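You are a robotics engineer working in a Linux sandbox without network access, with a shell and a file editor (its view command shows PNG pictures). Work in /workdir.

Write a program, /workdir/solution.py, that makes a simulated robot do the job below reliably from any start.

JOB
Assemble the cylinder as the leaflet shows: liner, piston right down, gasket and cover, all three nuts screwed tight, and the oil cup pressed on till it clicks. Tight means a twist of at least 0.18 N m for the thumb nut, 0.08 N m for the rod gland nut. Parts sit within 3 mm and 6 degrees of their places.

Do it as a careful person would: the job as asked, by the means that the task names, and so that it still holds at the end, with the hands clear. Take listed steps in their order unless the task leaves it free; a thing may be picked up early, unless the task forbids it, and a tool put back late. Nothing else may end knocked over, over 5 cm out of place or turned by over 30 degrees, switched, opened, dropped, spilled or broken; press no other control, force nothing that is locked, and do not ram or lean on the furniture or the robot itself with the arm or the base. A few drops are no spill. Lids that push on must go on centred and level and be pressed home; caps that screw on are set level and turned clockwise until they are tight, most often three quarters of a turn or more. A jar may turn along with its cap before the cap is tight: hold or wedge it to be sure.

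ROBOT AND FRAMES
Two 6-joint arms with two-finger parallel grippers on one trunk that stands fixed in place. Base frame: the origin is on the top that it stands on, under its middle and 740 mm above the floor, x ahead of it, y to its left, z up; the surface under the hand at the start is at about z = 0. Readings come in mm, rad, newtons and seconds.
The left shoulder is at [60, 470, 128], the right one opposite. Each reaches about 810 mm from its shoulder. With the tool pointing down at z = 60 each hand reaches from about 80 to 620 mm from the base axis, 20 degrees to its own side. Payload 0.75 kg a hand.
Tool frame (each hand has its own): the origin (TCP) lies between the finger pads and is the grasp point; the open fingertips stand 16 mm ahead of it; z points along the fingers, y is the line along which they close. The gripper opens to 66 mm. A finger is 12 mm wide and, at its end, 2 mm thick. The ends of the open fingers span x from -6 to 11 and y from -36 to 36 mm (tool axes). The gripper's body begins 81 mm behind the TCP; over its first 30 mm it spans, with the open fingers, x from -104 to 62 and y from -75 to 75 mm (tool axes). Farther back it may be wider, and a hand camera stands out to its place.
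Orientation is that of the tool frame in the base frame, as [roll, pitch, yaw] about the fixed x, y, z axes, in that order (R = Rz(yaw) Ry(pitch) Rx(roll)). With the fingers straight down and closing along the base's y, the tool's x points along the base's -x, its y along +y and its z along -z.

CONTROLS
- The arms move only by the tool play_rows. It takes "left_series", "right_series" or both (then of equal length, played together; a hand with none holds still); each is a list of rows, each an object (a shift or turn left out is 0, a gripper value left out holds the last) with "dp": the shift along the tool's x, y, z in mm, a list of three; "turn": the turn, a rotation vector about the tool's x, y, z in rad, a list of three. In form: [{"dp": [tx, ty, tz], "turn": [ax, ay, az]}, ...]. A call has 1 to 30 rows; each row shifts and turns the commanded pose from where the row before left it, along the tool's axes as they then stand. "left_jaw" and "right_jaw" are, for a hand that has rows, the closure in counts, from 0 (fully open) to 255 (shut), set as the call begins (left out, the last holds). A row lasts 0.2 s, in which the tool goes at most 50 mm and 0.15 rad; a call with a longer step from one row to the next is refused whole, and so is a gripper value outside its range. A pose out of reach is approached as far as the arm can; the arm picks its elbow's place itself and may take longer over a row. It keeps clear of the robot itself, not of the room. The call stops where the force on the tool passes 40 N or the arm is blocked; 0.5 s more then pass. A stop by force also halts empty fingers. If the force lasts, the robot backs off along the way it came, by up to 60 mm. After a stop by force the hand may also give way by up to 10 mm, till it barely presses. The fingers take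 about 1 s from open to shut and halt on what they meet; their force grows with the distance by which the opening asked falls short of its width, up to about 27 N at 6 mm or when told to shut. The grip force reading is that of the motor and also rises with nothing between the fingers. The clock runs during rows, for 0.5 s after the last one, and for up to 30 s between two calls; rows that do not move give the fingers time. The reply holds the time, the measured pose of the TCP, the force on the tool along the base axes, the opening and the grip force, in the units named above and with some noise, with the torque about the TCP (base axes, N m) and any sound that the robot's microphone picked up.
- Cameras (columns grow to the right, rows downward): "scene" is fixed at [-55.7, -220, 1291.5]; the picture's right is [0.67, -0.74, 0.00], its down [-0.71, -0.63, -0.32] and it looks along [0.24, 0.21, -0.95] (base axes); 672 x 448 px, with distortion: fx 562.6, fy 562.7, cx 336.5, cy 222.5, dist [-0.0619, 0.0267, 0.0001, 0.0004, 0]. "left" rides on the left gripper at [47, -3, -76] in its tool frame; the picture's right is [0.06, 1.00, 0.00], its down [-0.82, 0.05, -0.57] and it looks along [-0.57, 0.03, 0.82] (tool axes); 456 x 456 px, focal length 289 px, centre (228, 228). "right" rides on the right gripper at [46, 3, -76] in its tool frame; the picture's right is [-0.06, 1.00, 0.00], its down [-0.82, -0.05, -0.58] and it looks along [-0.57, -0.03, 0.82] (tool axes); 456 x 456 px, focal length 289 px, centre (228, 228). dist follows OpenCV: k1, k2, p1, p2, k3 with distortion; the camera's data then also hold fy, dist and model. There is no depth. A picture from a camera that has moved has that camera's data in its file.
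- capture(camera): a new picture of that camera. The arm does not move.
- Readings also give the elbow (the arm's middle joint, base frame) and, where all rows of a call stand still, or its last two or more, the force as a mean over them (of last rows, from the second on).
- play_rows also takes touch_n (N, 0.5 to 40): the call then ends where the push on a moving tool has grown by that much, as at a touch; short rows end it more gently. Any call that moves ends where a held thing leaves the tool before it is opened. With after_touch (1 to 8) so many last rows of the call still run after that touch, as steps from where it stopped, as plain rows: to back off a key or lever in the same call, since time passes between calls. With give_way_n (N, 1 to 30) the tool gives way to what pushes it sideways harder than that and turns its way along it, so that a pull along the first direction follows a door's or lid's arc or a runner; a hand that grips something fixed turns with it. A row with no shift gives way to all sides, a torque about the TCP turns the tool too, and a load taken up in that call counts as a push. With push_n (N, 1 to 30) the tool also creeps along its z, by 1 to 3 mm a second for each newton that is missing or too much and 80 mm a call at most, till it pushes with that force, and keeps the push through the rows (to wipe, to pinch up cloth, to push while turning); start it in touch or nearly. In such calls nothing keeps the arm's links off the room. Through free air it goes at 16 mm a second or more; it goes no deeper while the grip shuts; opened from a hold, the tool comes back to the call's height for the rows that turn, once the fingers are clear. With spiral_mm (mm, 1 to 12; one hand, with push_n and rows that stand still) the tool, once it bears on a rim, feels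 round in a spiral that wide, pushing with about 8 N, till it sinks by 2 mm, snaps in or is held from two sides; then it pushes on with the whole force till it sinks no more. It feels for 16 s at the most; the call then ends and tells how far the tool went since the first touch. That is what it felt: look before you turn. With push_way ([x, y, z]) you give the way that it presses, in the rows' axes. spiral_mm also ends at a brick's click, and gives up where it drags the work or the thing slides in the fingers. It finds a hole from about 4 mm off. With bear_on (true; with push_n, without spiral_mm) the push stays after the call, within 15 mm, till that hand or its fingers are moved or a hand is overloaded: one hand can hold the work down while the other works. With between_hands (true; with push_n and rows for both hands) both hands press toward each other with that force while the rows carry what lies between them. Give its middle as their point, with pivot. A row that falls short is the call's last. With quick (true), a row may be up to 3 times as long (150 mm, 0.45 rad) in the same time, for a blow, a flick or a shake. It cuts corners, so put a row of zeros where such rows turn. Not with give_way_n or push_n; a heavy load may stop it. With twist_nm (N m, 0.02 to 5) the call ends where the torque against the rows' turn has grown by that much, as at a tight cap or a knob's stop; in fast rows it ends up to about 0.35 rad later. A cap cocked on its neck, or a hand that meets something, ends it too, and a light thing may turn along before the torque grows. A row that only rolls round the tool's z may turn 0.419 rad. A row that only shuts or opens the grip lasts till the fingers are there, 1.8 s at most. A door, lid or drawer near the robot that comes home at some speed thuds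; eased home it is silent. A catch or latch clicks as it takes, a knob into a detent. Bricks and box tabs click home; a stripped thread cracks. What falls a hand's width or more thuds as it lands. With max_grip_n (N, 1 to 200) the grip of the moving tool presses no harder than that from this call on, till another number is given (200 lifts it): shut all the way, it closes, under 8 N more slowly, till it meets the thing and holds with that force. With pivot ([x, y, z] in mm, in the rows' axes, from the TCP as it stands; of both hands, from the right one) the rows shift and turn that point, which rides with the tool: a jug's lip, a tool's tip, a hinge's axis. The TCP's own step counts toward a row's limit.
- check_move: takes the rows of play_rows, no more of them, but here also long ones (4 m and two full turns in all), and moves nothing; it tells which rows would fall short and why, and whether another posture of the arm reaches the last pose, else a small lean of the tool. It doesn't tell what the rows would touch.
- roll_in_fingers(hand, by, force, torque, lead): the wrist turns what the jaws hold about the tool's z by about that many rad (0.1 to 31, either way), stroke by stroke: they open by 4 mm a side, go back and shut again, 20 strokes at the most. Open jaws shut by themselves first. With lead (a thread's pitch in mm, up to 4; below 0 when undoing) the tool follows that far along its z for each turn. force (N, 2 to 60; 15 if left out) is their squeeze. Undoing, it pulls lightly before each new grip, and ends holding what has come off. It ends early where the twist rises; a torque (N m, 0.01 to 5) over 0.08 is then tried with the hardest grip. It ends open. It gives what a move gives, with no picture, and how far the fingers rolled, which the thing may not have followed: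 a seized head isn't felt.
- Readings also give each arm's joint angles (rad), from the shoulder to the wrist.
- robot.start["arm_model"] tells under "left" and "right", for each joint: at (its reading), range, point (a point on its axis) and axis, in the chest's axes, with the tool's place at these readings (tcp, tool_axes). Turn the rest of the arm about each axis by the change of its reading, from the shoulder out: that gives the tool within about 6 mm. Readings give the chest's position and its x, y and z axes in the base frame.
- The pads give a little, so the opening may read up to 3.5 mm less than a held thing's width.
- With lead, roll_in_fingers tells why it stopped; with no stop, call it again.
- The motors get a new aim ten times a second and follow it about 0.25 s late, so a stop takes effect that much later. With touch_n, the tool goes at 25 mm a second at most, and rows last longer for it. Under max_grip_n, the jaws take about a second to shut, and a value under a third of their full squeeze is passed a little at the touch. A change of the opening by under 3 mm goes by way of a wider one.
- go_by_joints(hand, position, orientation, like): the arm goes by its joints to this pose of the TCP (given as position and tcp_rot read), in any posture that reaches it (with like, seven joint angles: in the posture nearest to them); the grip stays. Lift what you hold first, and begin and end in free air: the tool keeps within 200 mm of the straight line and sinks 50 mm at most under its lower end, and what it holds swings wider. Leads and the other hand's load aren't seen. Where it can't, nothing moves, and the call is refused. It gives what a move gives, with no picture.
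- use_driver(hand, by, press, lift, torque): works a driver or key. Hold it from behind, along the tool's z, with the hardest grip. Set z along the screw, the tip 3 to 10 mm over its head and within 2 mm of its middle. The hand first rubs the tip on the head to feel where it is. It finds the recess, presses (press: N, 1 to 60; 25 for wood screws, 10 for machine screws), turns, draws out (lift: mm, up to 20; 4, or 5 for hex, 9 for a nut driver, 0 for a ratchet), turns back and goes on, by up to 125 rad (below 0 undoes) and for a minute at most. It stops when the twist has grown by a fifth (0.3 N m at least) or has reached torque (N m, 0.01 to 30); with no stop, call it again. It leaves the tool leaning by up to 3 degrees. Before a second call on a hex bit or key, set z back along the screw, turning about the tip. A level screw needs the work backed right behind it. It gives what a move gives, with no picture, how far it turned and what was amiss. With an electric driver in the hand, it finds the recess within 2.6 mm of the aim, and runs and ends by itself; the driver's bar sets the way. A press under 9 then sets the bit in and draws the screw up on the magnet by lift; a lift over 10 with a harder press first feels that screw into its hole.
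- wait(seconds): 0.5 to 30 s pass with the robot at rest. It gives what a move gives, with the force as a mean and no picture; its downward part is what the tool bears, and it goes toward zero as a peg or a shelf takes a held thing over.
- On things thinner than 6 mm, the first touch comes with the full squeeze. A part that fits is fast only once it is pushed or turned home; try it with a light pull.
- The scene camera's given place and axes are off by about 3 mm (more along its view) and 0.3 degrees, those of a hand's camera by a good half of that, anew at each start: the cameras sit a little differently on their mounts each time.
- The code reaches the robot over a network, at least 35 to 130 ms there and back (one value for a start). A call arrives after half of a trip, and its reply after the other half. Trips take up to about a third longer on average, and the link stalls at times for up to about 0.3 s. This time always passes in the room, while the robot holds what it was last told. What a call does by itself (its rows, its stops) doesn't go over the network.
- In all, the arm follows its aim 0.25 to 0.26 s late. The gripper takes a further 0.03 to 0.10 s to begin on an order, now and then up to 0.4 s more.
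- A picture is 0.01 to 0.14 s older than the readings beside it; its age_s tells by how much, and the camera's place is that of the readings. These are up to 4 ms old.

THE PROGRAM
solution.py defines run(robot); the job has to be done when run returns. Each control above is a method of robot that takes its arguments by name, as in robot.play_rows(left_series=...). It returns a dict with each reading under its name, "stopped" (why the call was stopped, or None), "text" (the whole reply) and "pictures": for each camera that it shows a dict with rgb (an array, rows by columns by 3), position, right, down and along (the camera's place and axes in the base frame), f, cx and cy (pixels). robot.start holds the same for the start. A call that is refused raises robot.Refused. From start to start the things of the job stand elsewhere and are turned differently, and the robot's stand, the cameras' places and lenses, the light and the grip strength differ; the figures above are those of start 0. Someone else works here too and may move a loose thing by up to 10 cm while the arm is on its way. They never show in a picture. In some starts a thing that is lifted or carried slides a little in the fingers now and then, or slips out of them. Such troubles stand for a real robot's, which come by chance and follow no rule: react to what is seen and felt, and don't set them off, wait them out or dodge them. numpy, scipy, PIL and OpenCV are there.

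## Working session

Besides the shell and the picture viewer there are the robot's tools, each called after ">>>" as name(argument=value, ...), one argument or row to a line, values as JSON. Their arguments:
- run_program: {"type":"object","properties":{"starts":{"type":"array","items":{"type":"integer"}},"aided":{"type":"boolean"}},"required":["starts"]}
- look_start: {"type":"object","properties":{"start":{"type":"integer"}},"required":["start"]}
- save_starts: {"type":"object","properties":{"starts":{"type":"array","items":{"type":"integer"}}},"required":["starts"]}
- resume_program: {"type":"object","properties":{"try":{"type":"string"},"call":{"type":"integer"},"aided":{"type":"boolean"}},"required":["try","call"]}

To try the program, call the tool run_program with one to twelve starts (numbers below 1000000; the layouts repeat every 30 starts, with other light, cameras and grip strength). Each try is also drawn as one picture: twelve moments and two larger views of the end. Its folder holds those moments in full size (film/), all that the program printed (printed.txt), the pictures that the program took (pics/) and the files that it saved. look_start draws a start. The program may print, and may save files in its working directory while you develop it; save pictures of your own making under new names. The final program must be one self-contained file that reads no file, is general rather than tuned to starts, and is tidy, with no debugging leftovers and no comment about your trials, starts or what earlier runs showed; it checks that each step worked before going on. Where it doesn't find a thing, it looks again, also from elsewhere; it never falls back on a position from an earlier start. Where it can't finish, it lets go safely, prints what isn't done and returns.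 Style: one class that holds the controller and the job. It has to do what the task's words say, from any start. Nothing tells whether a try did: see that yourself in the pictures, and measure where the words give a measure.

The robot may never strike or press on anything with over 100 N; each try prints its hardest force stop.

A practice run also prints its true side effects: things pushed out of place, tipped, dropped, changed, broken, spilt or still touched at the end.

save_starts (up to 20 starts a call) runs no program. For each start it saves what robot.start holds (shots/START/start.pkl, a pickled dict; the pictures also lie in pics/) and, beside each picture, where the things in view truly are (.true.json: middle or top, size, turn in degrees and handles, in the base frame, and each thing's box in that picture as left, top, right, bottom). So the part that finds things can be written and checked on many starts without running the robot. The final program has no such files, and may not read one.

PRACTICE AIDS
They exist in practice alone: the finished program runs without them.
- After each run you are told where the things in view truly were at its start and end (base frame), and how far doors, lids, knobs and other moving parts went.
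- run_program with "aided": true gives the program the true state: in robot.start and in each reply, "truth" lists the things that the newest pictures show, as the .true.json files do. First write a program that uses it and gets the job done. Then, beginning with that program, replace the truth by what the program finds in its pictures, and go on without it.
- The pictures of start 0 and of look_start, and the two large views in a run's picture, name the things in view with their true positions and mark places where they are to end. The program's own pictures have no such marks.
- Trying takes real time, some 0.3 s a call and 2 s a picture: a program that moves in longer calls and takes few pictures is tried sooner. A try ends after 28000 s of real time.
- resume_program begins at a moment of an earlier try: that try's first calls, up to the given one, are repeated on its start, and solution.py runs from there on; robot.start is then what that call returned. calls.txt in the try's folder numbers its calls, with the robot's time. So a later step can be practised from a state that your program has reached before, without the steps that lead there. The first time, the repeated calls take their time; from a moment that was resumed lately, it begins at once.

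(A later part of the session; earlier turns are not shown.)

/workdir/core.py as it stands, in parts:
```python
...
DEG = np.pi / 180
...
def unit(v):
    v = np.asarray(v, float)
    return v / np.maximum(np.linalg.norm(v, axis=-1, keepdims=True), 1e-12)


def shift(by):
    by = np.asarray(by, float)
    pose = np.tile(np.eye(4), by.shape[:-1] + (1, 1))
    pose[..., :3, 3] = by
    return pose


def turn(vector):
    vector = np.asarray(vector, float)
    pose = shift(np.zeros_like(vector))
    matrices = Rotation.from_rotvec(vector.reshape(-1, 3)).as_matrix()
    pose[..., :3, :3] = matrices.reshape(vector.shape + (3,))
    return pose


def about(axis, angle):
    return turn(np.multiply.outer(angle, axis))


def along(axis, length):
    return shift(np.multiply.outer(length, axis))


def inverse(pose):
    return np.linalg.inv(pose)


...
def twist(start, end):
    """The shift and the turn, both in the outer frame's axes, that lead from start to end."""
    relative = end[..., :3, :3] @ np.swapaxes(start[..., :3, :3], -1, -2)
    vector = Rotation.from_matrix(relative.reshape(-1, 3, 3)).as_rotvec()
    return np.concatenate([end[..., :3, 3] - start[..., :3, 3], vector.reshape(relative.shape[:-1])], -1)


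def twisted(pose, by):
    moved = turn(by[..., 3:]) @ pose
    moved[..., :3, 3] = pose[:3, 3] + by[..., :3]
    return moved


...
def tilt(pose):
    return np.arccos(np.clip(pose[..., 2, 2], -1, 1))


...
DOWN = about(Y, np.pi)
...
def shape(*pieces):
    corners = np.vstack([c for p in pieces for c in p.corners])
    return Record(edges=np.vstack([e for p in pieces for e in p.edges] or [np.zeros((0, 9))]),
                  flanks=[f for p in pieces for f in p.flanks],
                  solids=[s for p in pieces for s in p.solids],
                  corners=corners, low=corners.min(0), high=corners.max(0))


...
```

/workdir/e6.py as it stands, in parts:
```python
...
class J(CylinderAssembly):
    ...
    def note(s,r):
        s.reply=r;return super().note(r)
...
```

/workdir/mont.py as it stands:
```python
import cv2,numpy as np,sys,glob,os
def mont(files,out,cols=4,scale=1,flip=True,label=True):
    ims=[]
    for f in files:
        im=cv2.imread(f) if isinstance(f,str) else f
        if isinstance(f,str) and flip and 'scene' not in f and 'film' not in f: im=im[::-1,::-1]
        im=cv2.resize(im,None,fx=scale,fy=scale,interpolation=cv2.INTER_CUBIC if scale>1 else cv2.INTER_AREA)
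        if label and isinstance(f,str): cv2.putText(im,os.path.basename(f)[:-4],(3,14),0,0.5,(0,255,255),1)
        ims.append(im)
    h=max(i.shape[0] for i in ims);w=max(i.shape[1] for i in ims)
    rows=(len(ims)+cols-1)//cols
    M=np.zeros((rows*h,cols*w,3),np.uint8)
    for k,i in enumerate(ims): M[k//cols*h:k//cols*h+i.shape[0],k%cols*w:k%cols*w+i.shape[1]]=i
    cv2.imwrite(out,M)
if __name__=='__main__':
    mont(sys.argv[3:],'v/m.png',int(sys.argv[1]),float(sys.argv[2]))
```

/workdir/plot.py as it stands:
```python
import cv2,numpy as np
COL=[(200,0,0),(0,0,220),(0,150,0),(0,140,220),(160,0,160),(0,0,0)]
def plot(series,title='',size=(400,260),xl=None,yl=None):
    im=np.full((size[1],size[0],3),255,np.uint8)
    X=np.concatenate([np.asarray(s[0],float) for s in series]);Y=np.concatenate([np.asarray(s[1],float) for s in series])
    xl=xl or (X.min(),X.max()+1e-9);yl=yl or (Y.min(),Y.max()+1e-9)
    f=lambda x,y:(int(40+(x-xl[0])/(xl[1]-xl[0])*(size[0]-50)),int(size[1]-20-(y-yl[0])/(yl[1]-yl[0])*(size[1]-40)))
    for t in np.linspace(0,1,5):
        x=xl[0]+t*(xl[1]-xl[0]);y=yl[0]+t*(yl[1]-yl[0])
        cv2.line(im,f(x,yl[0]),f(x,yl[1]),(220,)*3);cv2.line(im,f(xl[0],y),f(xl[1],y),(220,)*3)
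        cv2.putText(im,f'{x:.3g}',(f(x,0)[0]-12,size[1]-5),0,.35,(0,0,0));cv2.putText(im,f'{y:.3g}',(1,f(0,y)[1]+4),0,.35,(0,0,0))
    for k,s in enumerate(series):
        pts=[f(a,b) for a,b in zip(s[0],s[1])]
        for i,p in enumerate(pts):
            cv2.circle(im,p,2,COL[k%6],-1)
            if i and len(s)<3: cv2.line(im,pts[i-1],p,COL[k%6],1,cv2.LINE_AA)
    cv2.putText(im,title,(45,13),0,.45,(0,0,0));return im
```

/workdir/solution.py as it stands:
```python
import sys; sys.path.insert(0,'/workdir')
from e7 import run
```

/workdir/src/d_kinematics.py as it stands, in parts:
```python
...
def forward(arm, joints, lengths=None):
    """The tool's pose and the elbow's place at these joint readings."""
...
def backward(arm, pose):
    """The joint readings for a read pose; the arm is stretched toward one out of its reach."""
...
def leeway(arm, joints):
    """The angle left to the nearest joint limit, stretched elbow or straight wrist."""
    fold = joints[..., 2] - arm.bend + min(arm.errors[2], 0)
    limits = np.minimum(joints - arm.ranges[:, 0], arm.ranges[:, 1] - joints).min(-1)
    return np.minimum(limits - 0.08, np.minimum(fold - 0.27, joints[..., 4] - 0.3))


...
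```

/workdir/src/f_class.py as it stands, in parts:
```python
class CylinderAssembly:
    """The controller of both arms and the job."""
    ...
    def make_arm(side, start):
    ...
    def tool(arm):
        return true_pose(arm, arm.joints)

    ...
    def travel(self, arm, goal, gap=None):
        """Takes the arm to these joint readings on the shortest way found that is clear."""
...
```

View /workdir/v/m.png

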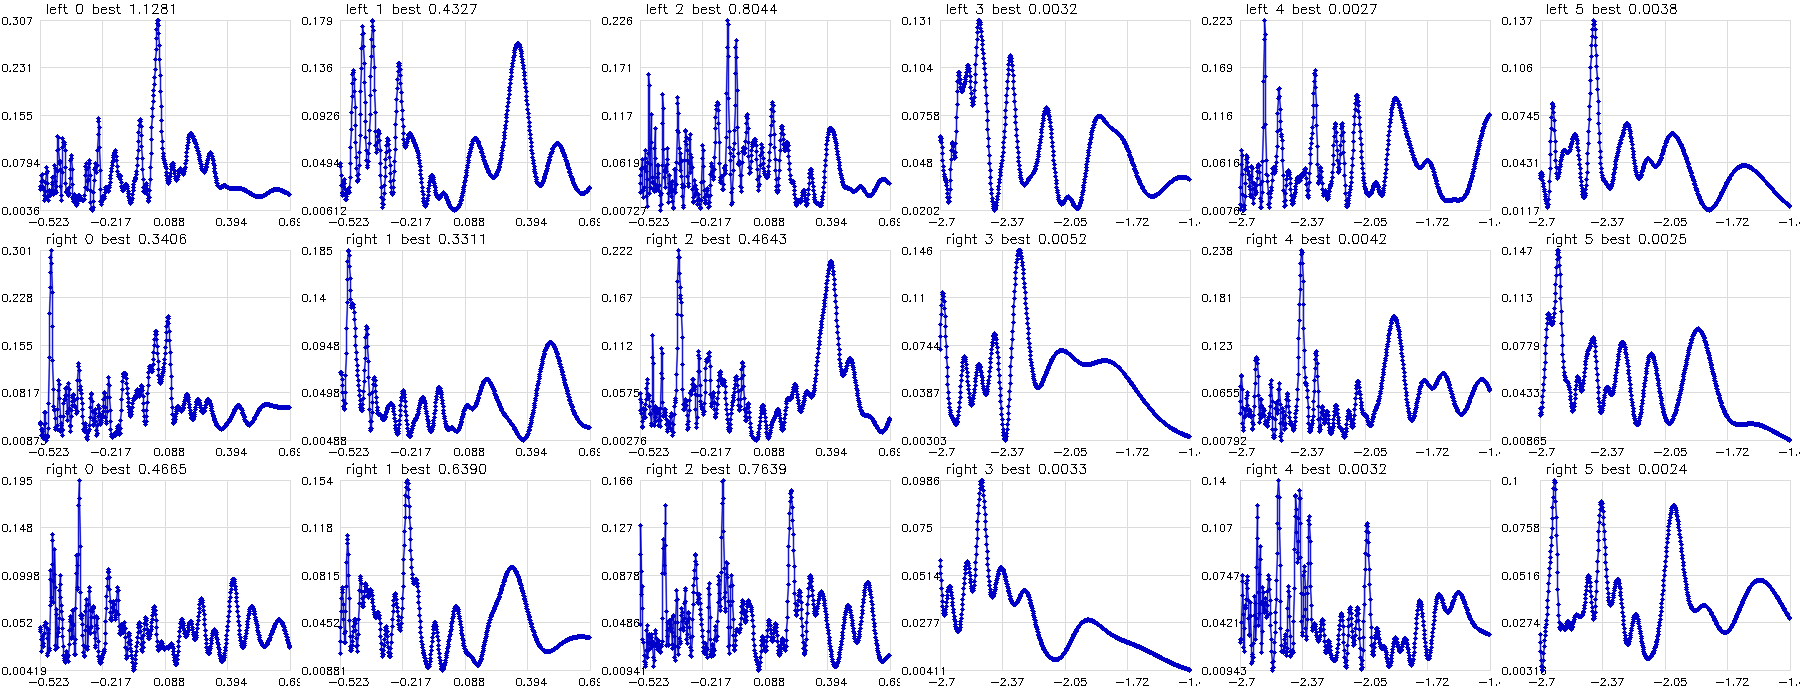

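```bash
cd /workdir && cat > e8.py <<'EOF'
from dev import *
def run(robot):
    j=CylinderAssembly(robot);log=[]
    cmd={a.side:forward(a,a.joints)[0] for a in j.arms}
    def send(P,rest=0,tag=''):
        kw={}
        for a in j.arms:
            Pp=np.concatenate([cmd[a.side][None],P[a.side]]);cmd[a.side]=Pp[-1]
            kw[a.side+'_series']=[{'dp':s[:3].tolist(),'turn':s[3:].tolist()} for s in twist(np.eye(4),inverse(Pp[:-1])@Pp[1:])]+[{'dp':[0,0,0]}]*rest
        r=j.note(robot.play_rows(**kw))
        log.append(dict(tag=tag,t=r['time'],**{a.side:dict(cmd=cmd[a.side],T=forward(a,a.joints)[0],q=a.joints,F=r[a.side+'_force'],M=r[a.side+'_moment'],raw=r[a.side+'_joint angles']) for a in j.arms}))
    L,R=j.arms
    T0={'left':shift([270,20,190])@about(Z,-1.2)@about(Y,-.15)@DOWN,'right':shift([280,-290,140])@about(Z,.6)@DOWN}
    send({a.side:forward(a,np.linspace(a.joints,backward(a,T0[a.side]),16)[1:])[0] for a in j.arms},2)
    def step(dp=(0,0,0),dr=(0,0,0),n=1,tag='',rest=0):
        k=(np.arange(n)[:,None]+1)/n
        send({s:cmd[s]@shift(k*dp)@turn(k*np.array(dr)*DEG) for s in cmd},rest,tag)
    for k in range(6): step(tag='zero')
    for sg in(1,-1):
        for k in range(12): step(dr=(0,0,sg*.1),tag='yaw')
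    for sg in(1,-1):
        for k in range(12): step(dp=(0,sg*.3,0),tag='y')
    for sg in(1,-1):
        for k in range(12): step(dp=(sg*.4,0,0),tag='x')
    for k in range(20): step(dp=(0,0,1.2),tag='z')
    for k in range(4): step(tag='zero')
    pickle.dump(log,open('log.pkl','wb'))
EOF
sed -i 's/e7/e8/' solution.py
cat > f4.py <<'EOF'
from dev import *
from plot import plot
import mont
ims=[];log=pickle.load(open(sys.argv[1]+'/log.pkl','rb'));n=np.arange(len(log))
for h in('left','right'):
    C=np.array([e[h]['cmd'] for e in log]);T=np.array([e[h]['T'] for e in log]);W=np.array([e[h]['F']+e[h]['M'] for e in log])
    c=twist(np.eye(4),inverse(C[0])@C);t=twist(np.eye(4),inverse(C[0])@T);c[:,3:]/=DEG;t[:,3:]/=DEG;c[:,2]=np.clip(c[:,2],0,0);t[:,2]-=twist(np.eye(4),inverse(C[0])@C)[:,2]
    Wt=np.c_[W[:,:3]@C[0][:3,:3],W[:,3:]@C[0][:3,:3]]
    for j in range(6): ims.append(plot([(n,c[:,j]),(n,t[:,j])],f'{h} tool{j}',(600,170)))
    for j in range(3): ims.append(plot([(n,Wt[:,j])],f'{h} F{j}',(600,170)))
mont.mont(ims,'v/m.png',3)
EOF
```

```text
(no output)
```

>>> run_program(
  starts=[9],
  aided=true,
)

```text
start 9: the program ran to its end; ended at 90 s after 103 calls; force stops 0; side effects: none; picture: runs/011_start9/film.png
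truly, at the start (base frame, mm): cylinder liner middle [190.0, 105.0, 37.0], turned -88.0 degrees; piston middle [392.0, 84.0, 50.0], turned -125.0 degrees; cover gasket middle [195.0, 215.0, 22.0], turned -90.0 degrees; cylinder cover middle [344.0, 295.0, 21.0], turned 57.0 degrees; thumb nut middle [190.0, -165.0, 22.0], turned -90.0 degrees; thumb nut middle [225.0, -227.0, 22.0], turned 152.0 degrees; rod gland nut middle [394.0, -17.0, 8.0], turned -143.0 degrees; oil cup middle [317.0, -256.0, 25.0], turned 101.0 degrees; cylinder casting middle [235.0, -30.0, 53.0], turned -90.0 degrees; cylinder board middle [250.0, -30.0, 11.0], turned -90.0 degrees; leaflet middle [525.0, -15.0, 133.0], turned -90.0 degrees
truly, at the end (base frame, mm): cylinder liner middle [190.0, 105.0, 37.0], turned -88.0 degrees; piston middle [392.0, 84.0, 50.0], turned -125.0 degrees; cover gasket middle [195.0, 215.0, 22.0], turned -90.0 degrees; cylinder cover middle [344.0, 295.0, 21.0], turned 57.0 degrees; thumb nut middle [190.0, -165.0, 22.0], turned -90.0 degrees; thumb nut middle [225.0, -227.0, 22.0], turned 152.0 degrees; rod gland nut middle [394.0, -17.0, 8.0], turned -143.0 degrees; oil cup middle [317.0, -256.0, 25.0], turned 101.0 degrees; cylinder casting middle [235.0, -30.0, 53.0], turned -90.0 degrees; cylinder board middle [250.0, -30.0, 11.0], turned -90.0 degrees; leaflet middle [525.0, -15.0, 133.0], turned -90.0 degrees
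```

```bash
cd /workdir && python3 f4.py runs/011_start9
```

```text
(no output)
```

View /workdir/v/m.png

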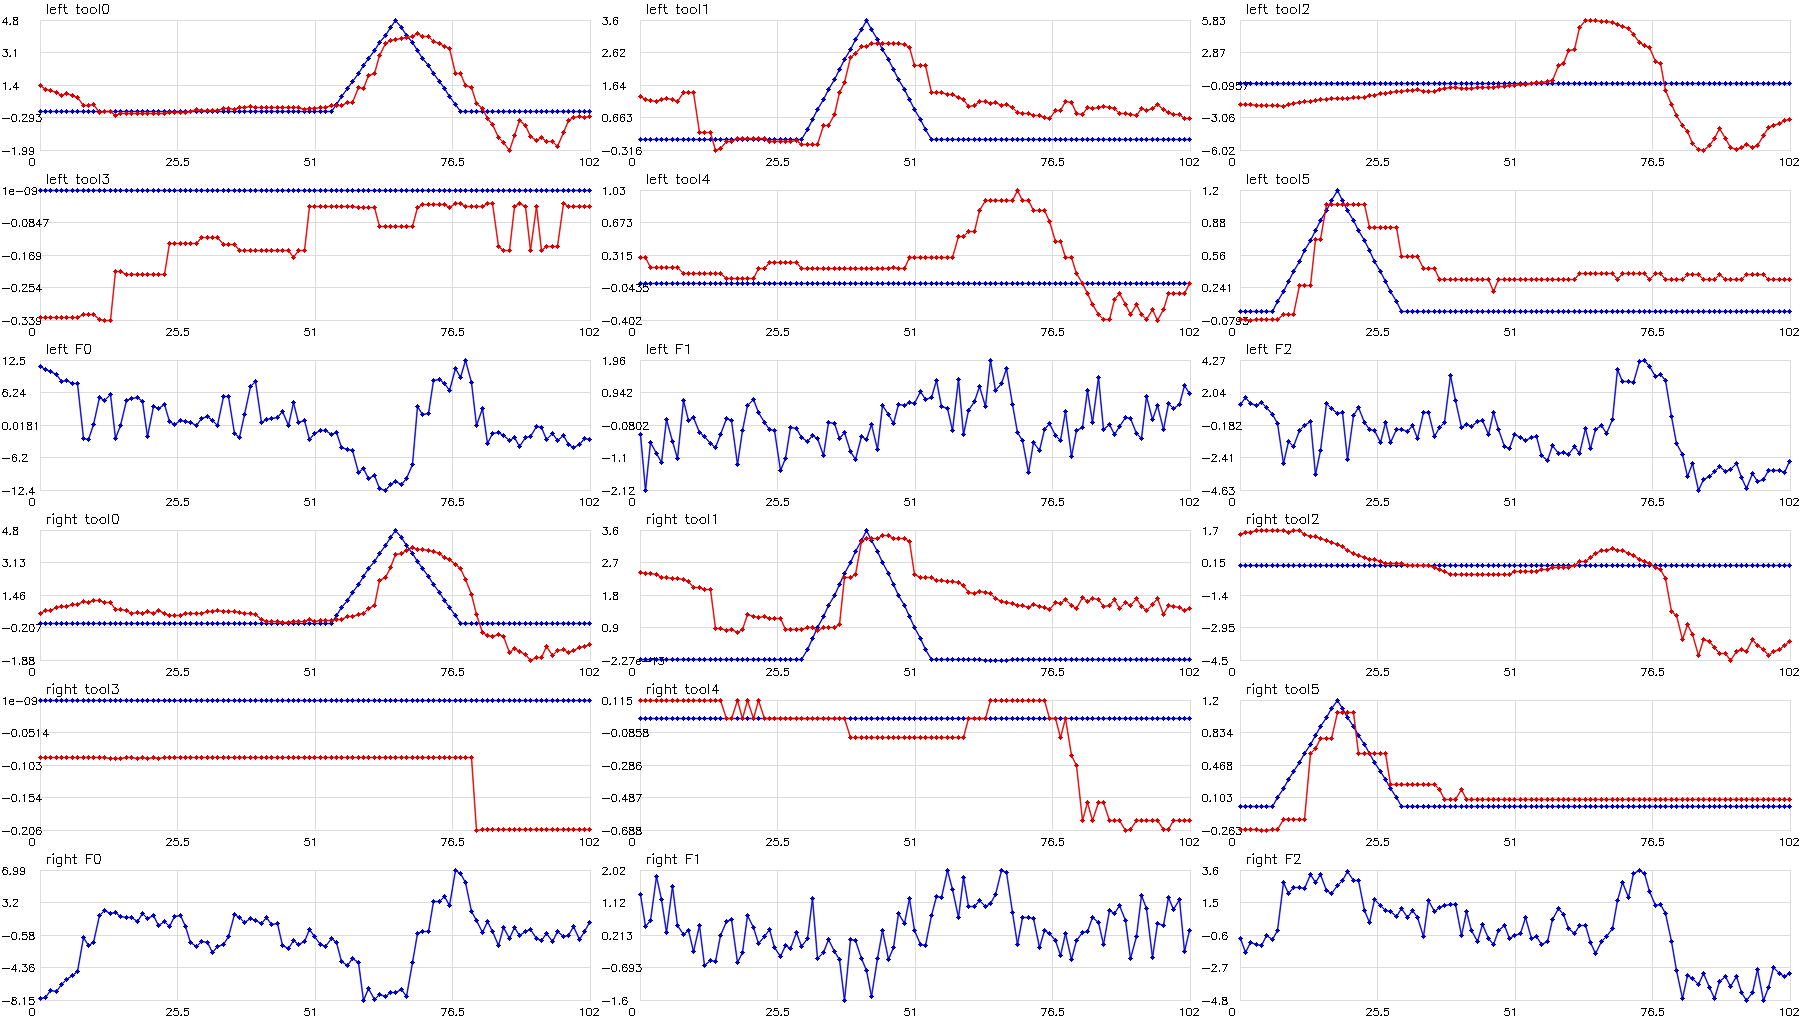

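```bash
cd /workdir && cat > f5.py <<'EOF'
from dev import *
for run in('010_start0','010_start9'):
  for h in('left','right'):
    st=pickle.load(open(f'shots/{run.split("start")[1]}/start.pkl','rb'));arm=CylinderAssembly.make_arm(h,st)
    log=pickle.load(open(f'runs/{run}/log.pkl','rb'))
    A=np.array([e[h]['aim'][-1] for e in log]);Q=np.array([e[h]['q'] for e in log]);tag=np.array([e['tag'] for e in log])
    e=twist(np.eye(4),inverse(forward(arm,A)[0])@forward(arm,Q)[0]);e[:,3:]/=DEG
    print(run,h)
    for t in('rand','slow','dither0','dither1'): print('  ',t,e[tag==t].mean(0),e[tag==t].std(0))
    # fit play operator per joint
    out=[]
    for j in range(6):
        best=None
        for d in np.arange(0,1,.02)*DEG:
            q=Q[0,j];P=[]
            for b in [0]:
                for en in log:
                    for a in en[h]['aim'][:,j]: q=np.clip(q,a-d,a+d)
                    P.append(q)
            r=(np.array(P)-Q[:,j])[3:]
            if best is None or r.std()<best[1]: best=(d,r.std(),r.mean(),r)
        out.append(best)
    print('   band',np.array([o[0] for o in out])/DEG,'res',np.array([o[1] for o in out])/DEG)
    Rr=np.array([o[3]-o[2] for o in out]).T;J=twist(np.eye(4),inverse(forward(arm,A[0])[0])@forward(arm,A[0]+np.eye(6)*1e-5)[0])/1e-5
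    c=Rr@J;c[:,3:]/=DEG;print('   cart res',c.std(0));print(np.corrcoef(Rr.T).round(1)[[0,2]])
EOF
python3 f5.py
```

```text
010_start0 left
   rand [-0.04 -0.07  4.22 -0.21  0.63  0.08] [1.68 1.13 4.45 0.18 0.6  0.22]
   slow [-0.05 -0.57  4.   -0.14  0.64  0.05] [1.51 1.07 4.02 0.19 0.48 0.22]
   dither0 [-0.45  0.33  6.39 -0.11  0.72 -0.08] [0.75 0.26 2.24 0.08 0.29 0.04]
   dither1 [-0.2   0.01  3.33 -0.15  0.54 -0.06] [0.78 0.43 1.43 0.18 0.34 0.15]
   band [0.14 0.8  0.24 0.12 0.2  0.14] res [0.08 0.11 0.19 0.14 0.19 0.15]
   cart res [0.72 0.63 1.15 0.14 0.19 0.14]
[[ 1.  -0.1  0.2 -0.5 -0.1  0.4]
 [ 0.2 -0.3  1.  -0.  -0.6  0.1]]
010_start0 right
   rand [ 0.41  0.3  -0.06 -0.24 -0.21 -0.02] [1.79 0.91 2.48 0.19 0.57 0.27]
   slow [ 0.87  0.26 -0.45 -0.23 -0.19 -0.03] [1.79 1.   2.14 0.19 0.45 0.22]
   dither0 [ 0.86  0.52 -0.43 -0.21 -0.06  0.01] [0.27 0.52 0.48 0.08 0.12 0.1 ]
   dither1 [ 1.05  0.2  -1.06 -0.23 -0.19 -0.11] [0.23 0.37 0.29 0.14 0.04 0.17]
   band [0.14 0.48 0.3  0.16 0.22 0.08] res [0.12 0.12 0.1  0.14 0.16 0.19]
   cart res [0.57 0.55 0.75 0.13 0.17 0.16]
[[ 1.  -0.   0.2 -0.5  0.1  0.6]
 [ 0.2  0.   1.  -0.  -0.5  0.2]]
010_start9 left
   rand [ 0.7   0.17  3.69 -0.28  0.52  0.1 ] [1.63 1.24 4.33 0.19 0.62 0.24]
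   slow [ 0.42 -0.13  2.83 -0.16  0.4   0.13] [1.36 1.03 3.75 0.18 0.52 0.22]
   dither0 [ 0.41  0.18  5.85 -0.16  0.76 -0.03] [0.52 0.49 1.04 0.09 0.14 0.05]
   dither1 [ 0.07  0.32  3.23 -0.27  0.38 -0.11] [0.98 0.4  1.99 0.07 0.35 0.02]
   band [0.12 0.7  0.2  0.1  0.16 0.18] res [0.08 0.16 0.23 0.14 0.2  0.15]
   cart res [0.83 0.59 1.44 0.13 0.23 0.14]
[[ 1.  -0.   0.1 -0.5  0.1  0.4]
 [ 0.1 -0.4  1.  -0.1 -0.6 -0.1]]
010_start9 right
   rand [ 0.94  0.33 -0.18 -0.36 -0.22 -0.04] [1.87 0.89 2.54 0.18 0.54 0.28]
   slow [ 1.22  0.11  0.01 -0.34 -0.06 -0.  ] [1.75 0.86 1.96 0.17 0.4  0.26]
   dither0 [ 1.65 -0.07 -0.21 -0.35  0.05  0.08] [0.38 0.28 0.3  0.08 0.09 0.13]
   dither1 [ 1.65  0.43 -1.25 -0.33 -0.15  0.04] [0.47 0.36 0.63 0.09 0.11 0.09]
   band [0.12 0.4  0.3  0.16 0.16 0.16] res [0.12 0.11 0.13 0.11 0.2  0.18]
   cart res [0.65 0.62 0.75 0.11 0.17 0.16]
[[ 1.   0.2  0.2 -0.3 -0.3  0.4]
 [ 0.2 -0.1  1.  -0.  -0.6  0.1]]
```

```bash
cd /workdir && cat > e9.py <<'EOF'
from dev import *
def run(robot):
    j=CylinderAssembly(robot);log=[];rng=np.random.default_rng(3)
    def send(D,n=1,rest=0):
        kw={}
        for a in j.arms:
            T=j.tool(a);P=twisted(T,np.outer(np.arange(n+1)/n,D[a.side]))
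            kw[a.side+'_series']=[{'dp':s[:3].tolist(),'turn':s[3:].tolist()} for s in twist(np.eye(4),inverse(P[:-1])@P[1:])]+[{'dp':[0,0,0]}]*rest
        j.note(robot.play_rows(**kw))
    for trial in range(12):
        g=(0.5,0.8,0.5)[trial%3];T0={}
        for a in j.arms:
            sg=np.sign(a.shoulder[1])
            while 1:
                r=rng.uniform(400,570);az=-sg*rng.uniform(.3,.75);lean=rng.choice([0,.3])
                T=shift(a.shoulder+[r*np.cos(az),r*np.sin(az),rng.uniform(20,40)])@about(Z,az+rng.uniform(-.6,.6))@about(Y,-lean)@DOWN
                T[0,3]=min(T[0,3],330);T[1,3]=sg*abs(np.sqrt(r*r-(T[0,3]-60)**2)-470)*np.sign(470-np.sqrt(r*r-(T[0,3]-60)**2))
                if leeway(a,backward(a,along(Z,25)@T))>0 and (a.side=='left')==(T[1,3]>0) and abs(T[1,3])>(130 if trial%2==(sg>0) else 0) and (trial%2==(sg>0) or abs(T[1,3])<60) : break
            if trial%2==(sg>0): T[1,3]=sg*max(abs(T[1,3]),260)
            T0[a.side]=T
        for a in sorted(j.arms,key=lambda a:-abs(T0[a.side][1,3])): j.travel(a,backward(a,along(Z,24)@T0[a.side]))
        E=[]
        for k in range(13):
            e={a.side:twist(j.tool(a),T0[a.side]) for a in j.arms};E.append([np.r_[e[s][:3]@T0[s][:3,:3]*[1,1,0]*0+[e[s][:2]@unit(T0[s][:2,3]-a.shoulder[:2]),np.cross(np.r_[unit(T0[s][:2,3]-a.shoulder[:2]),0],e[s][:3])[2],e[s][2]],e[s][3:]/DEG] for a in j.arms for s in [a.side]])
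            D={}
            for s in e:
                d=np.r_[g*e[s][:2],-(9 if k==0 else 1.7),0,0,0]
                if k==0: d[:2]=0.5*e[s][:2]
                if k<3: d[3:]=e[s][3:]*(0.5 if k==0 else 0.8)*(np.linalg.norm(e[s][3:])>.25*DEG)
                if trial%3==2 and k: d[2]=-2.5
                D[s]=d
            send(D,3 if k==0 else 1)
        log.append((trial%3,T0,np.array(E)))
    pickle.dump(log,open('log.pkl','wb'))
EOF
sed -i 's/e8/e9/' solution.py
cat > f6.py <<'EOF'
from dev import *
from plot import plot
import mont
log=sum([pickle.load(open(r+'/log.pkl','rb')) for r in sys.argv[1:]],[]);ims=[]
for m in sorted({l[0] for l in log}):
    E=np.array([l[2][:,a] for l in log if l[0]==m for a in(0,1)]);n=np.arange(E.shape[1])
    for c,t in((0,'radial'),(1,'tang'),(2,'z')): ims.append(plot([(n,e[:,c]) for e in E],f'mode {m} {t}',(450,260),yl=(-2.5,2.5) if c<2 else None))
    ims.append(plot([(n,np.linalg.norm(e[:,3:],axis=1)) for e in E],'rot',(450,260),yl=(0,1.2)))
    print(m,'rms',np.sqrt((E[:,6:,:2]**2).mean((0,1))),'step',np.diff(E[:,6:,:2],axis=1).std((0,1)))
mont.mont(ims,'v/m.png',4)
EOF
```

```text
(no output)
```

>>> run_program(
  starts=[12],
  aided=true,
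)

```text
start 12: the program ran to its end; ended at 213 s after 180 calls; force stops 0; side effects: none; picture: runs/012_start12/film.png
truly, at the start (base frame, mm): cylinder liner middle [216.0, 113.0, 37.0], turned -89.0 degrees; piston middle [336.0, 90.0, 59.0], turned 21.0 degrees; cover gasket middle [195.0, 265.0, 22.0], turned -90.0 degrees; cylinder cover middle [290.0, 306.0, 22.0], turned -105.0 degrees; thumb nut middle [190.0, -115.0, 22.0], turned -90.0 degrees; thumb nut middle [216.0, -164.0, 22.0], turned 158.0 degrees; rod gland nut middle [296.0, -81.0, 17.0], turned -105.0 degrees; oil cup middle [312.0, -159.0, 25.0], turned -52.0 degrees; cylinder casting middle [235.0, 20.0, 53.0], turned -90.0 degrees; cylinder board middle [250.0, 20.0, 11.0], turned -90.0 degrees; leaflet middle [491.0, 121.0, 133.0], turned -86.0 degrees
truly, at the end (base frame, mm): cylinder liner middle [216.0, 113.0, 37.0], turned -89.0 degrees; piston middle [336.0, 90.0, 59.0], turned 21.0 degrees; cover gasket middle [195.0, 265.0, 22.0], turned -90.0 degrees; cylinder cover middle [290.0, 306.0, 22.0], turned -105.0 degrees; thumb nut middle [190.0, -115.0, 22.0], turned -90.0 degrees; thumb nut middle [216.0, -164.0, 22.0], turned 158.0 degrees; rod gland nut middle [296.0, -81.0, 17.0], turned -105.0 degrees; oil cup middle [312.0, -159.0, 25.0], turned -52.0 degrees; cylinder casting middle [235.0, 20.0, 53.0], turned -90.0 degrees; cylinder board middle [250.0, 20.0, 11.0], turned -90.0 degrees; leaflet middle [491.0, 121.0, 133.0], turned -86.0 degrees
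```

```bash
cd /workdir; python3 f6.py runs/012_start12
```

```text
0 rms [0.56 0.38] step [0.5  0.25]
1 rms [0.67 0.29] step [0.6  0.19]
2 rms [0.65 0.34] step [0.44 0.25]
```

View /workdir/v/m.png

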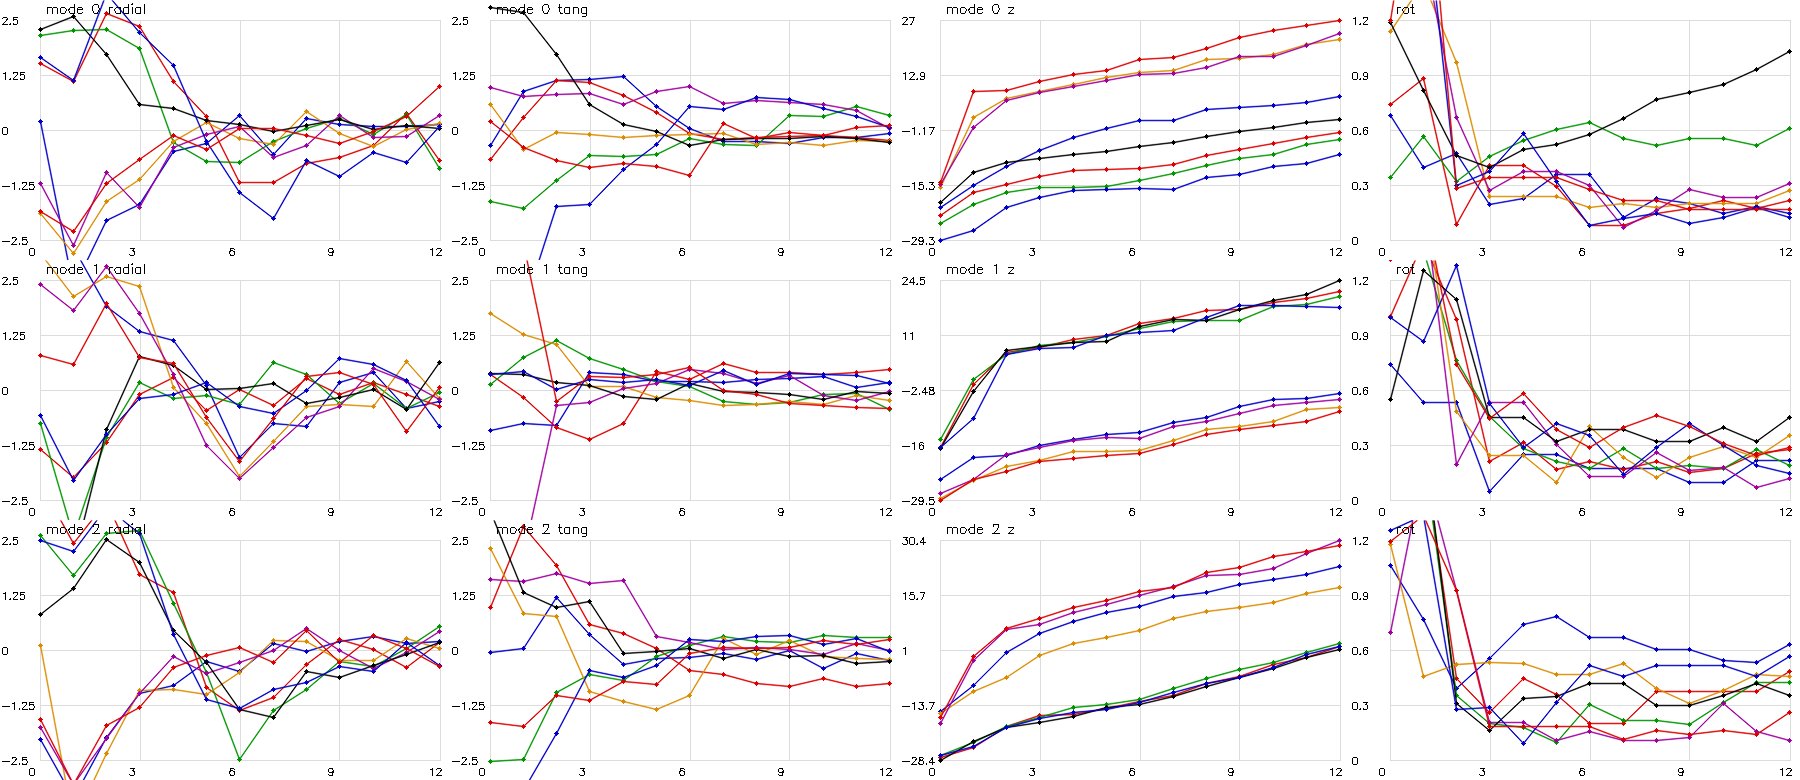

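```bash
cd /workdir && cat > f7.py <<'EOF'
from dev import *
log=pickle.load(open('runs/012_start12/log.pkl','rb'));st=pickle.load(open('shots/12/start.pkl','rb'))
for m,T0,E in log:
    for i,h in enumerate(('left','right')):
        a=CylinderAssembly.make_arm(h,st);q=backward(a,T0[h]);print(h[0],T0[h][:3,3].round(),'lean %.0f'%((np.pi-tilt(T0[h]))/DEG),q,E[:5,i,2],E[:3,i,0],np.linalg.norm(E[:3,i,3:],axis=1))
EOF
python3 f7.py; sed -n 1,8p runs/012_start12/calls.txt | cut -c1-250
```

```text
l [330.  19. 154.] lean 17 [ 1.09  0.42  1.27 -0.16  1.2   0.58] [-21.12 -15.42 -10.42  -6.52  -3.22] [ 0.2  -3.61 -2.06] [0.68 0.39 0.47]
r [ 330. -260.  163.] lean 17 [ 0.66 -0.22  2.06  0.01  1.   -0.03] [-23.16 -17.26 -15.16 -12.96 -11.66] [1.51 1.1  2.64] [0.74 0.88 0.09]
l [330. 260. 165.] lean 0 [ 0.66 -0.03  1.82  0.    1.35 -0.18] [-24.53 -19.13 -18.63 -16.13 -14.73] [3.88 3.25 1.89] [0.74 0.53 0.53]
r [330. -31. 161.] lean 0 [ 1.02  0.59  0.93 -0.    1.63  0.35] [-16.51  -1.11   6.79   7.99   9.79] [-1.35 -1.98 -1.2 ] [1.   1.41 0.99]
l [330.  18. 164.] lean 17 [ 1.04  0.39  1.27 -0.03  1.18  0.09] [-15.5  -8.5   0.3   5.4   8.6] [-2.04 -3.38 -2.  ] [1.06 0.77 0.39]
r [ 330. -260.  159.] lean 17 [ 0.77 -0.17  2.03 -0.22  1.07  0.8 ] [-27.63 -25.03 -19.33 -16.53 -16.33] [3.8  2.43 3.39] [1.82 1.68 0.45]
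l [330. 260. 165.] lean 17 [ 0.63 -0.21  2.05  0.06  1.01 -0.2 ] [-25.15 -20.15 -17.15 -15.85 -15.95] [2.15 2.27 2.28] [0.34 0.57 0.32]
r [330. -33. 162.] lean 0 [ 1.02  0.58  0.94 -0.    1.62  0.76] [-15.82   1.98   6.78   8.68  10.48] [-1.91 -2.8  -1.62] [1.13 1.41 0.97]
l [330.  30. 165.] lean 0 [ 1.02  0.6   0.9  -0.    1.64  0.69] [-14.57   0.13   6.23   8.33   9.13] [-0.77 -3.32 -1.09] [1.49 1.37 0.76]
r [ 330. -260.  161.] lean 0 [ 0.66 -0.03  1.83  0.    1.34 -0.12] [-29.1 -24.7 -21.2 -19.8 -17.7] [3.13 2.12 2.58] [1.37 1.68 0.48]
l [330. 260. 157.] lean 0 [ 0.66 -0.03  1.84 -0.    1.32  0.07] [-27.28 -23.58 -19.38 -16.98 -14.38] [2.6  1.68 2.66] [1.56 1.68 0.35]
r [330. -42. 152.] lean 17 [ 1.06  0.34  1.39 -0.14  1.14  0.5 ] [-15.89 -10.09  -6.29  -0.49   2.71] [ 0.1  -3.94 -2.36] [1.17 0.45 0.52]
l [330.  24. 161.] lean 0 [ 1.03  0.62  0.88 -0.    1.64  0.6 ] [-15.23  -0.43   6.47   8.37   9.87] [-1.22 -2.62 -0.96] [1.51 1.59 0.67]
r [ 330. -260.  165.] lean 0 [ 0.66 -0.03  1.82  0.    1.35 -0.23] [-19.76 -11.96  -9.46  -8.46  -7.56] [2.29 2.59 1.71] [1.19 0.81 0.46]
l [330. 260. 167.] lean 17 [ 0.67 -0.22  2.05 -0.01  1.02  0.04] [-27.82 -24.52 -18.42 -16.52 -14.92] [2.4  1.81 2.81] [1.49 1.67 0.19]
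r [330. -11. 159.] lean 0 [ 1.04  0.68  0.78 -0.    1.68  0.78] [-16.79  -2.89   7.11   8.31   9.21] [-3.12 -3.92 -0.91] [0.55 1.25 1.09]
l [330.   6. 160.] lean 0 [ 1.04  0.71  0.72 -0.    1.71  0.11] [-18.63  -1.83   6.37   7.87  10.97] [-1.75 -3.06 -2.01] [0.7  1.61 0.92]
r [ 330. -260.  149.] lean 0 [ 0.66 -0.02  1.86  0.    1.3  -0.53] [-28.37 -23.37 -19.77 -18.27 -16.77] [0.81 1.4  2.52] [1.8  1.78 0.31]
l [330. 260. 156.] lean 17 [ 0.68 -0.21  2.07 -0.03  0.98  0.11] [-29.34 -26.94 -20.94 -18.54 -16.74] [1.65 1.13 3.13] [1.68 1.95 0.3 ]
r [330.  -4. 161.] lean 0 [ 1.05  0.72  0.7  -0.    1.72  1.17] [-14.5   8.7   8.9  11.3  13. ] [-1.85 -2.3  -1.21] [1.2  2.32 0.28]
l [330.  19. 156.] lean 0 [ 1.03  0.64  0.86 -0.    1.65  0.42] [-16.52  -9.52   6.18   7.78   7.98] [-0.58 -2.06 -1.01] [1.   0.86 1.28]
r [ 330. -260.  149.] lean 0 [ 0.66 -0.02  1.86 -0.    1.3   0.72] [-29.48 -24.48 -22.38 -19.98 -19.18] [0.79 0.58 1.96] [1.32 1.62 0.74]
l [330. 260. 161.] lean 0 [ 0.66 -0.03  1.83 -0.    1.34  0.39] [-27.12 -24.72 -19.82 -17.32 -15.62] [2.49 2.24 3.25] [1.25 1.34 0.28]
r [330. -26. 154.] lean 0 [ 1.02  0.61  0.92 -0.    1.62  0.9 ] [-16.9  -0.8   6.7   9.5  12.3] [-1.57 -3.05 -1.71] [1.19 1.34 0.92]
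1 3.4 s play_rows
2 6.6 s play_rows
3 7.8 s play_rows
4 8.6 s play_rows
5 9.5 s play_rows
6 10.3 s play_rows
7 11.2 s play_rows
8 12.0 s play_rows
```

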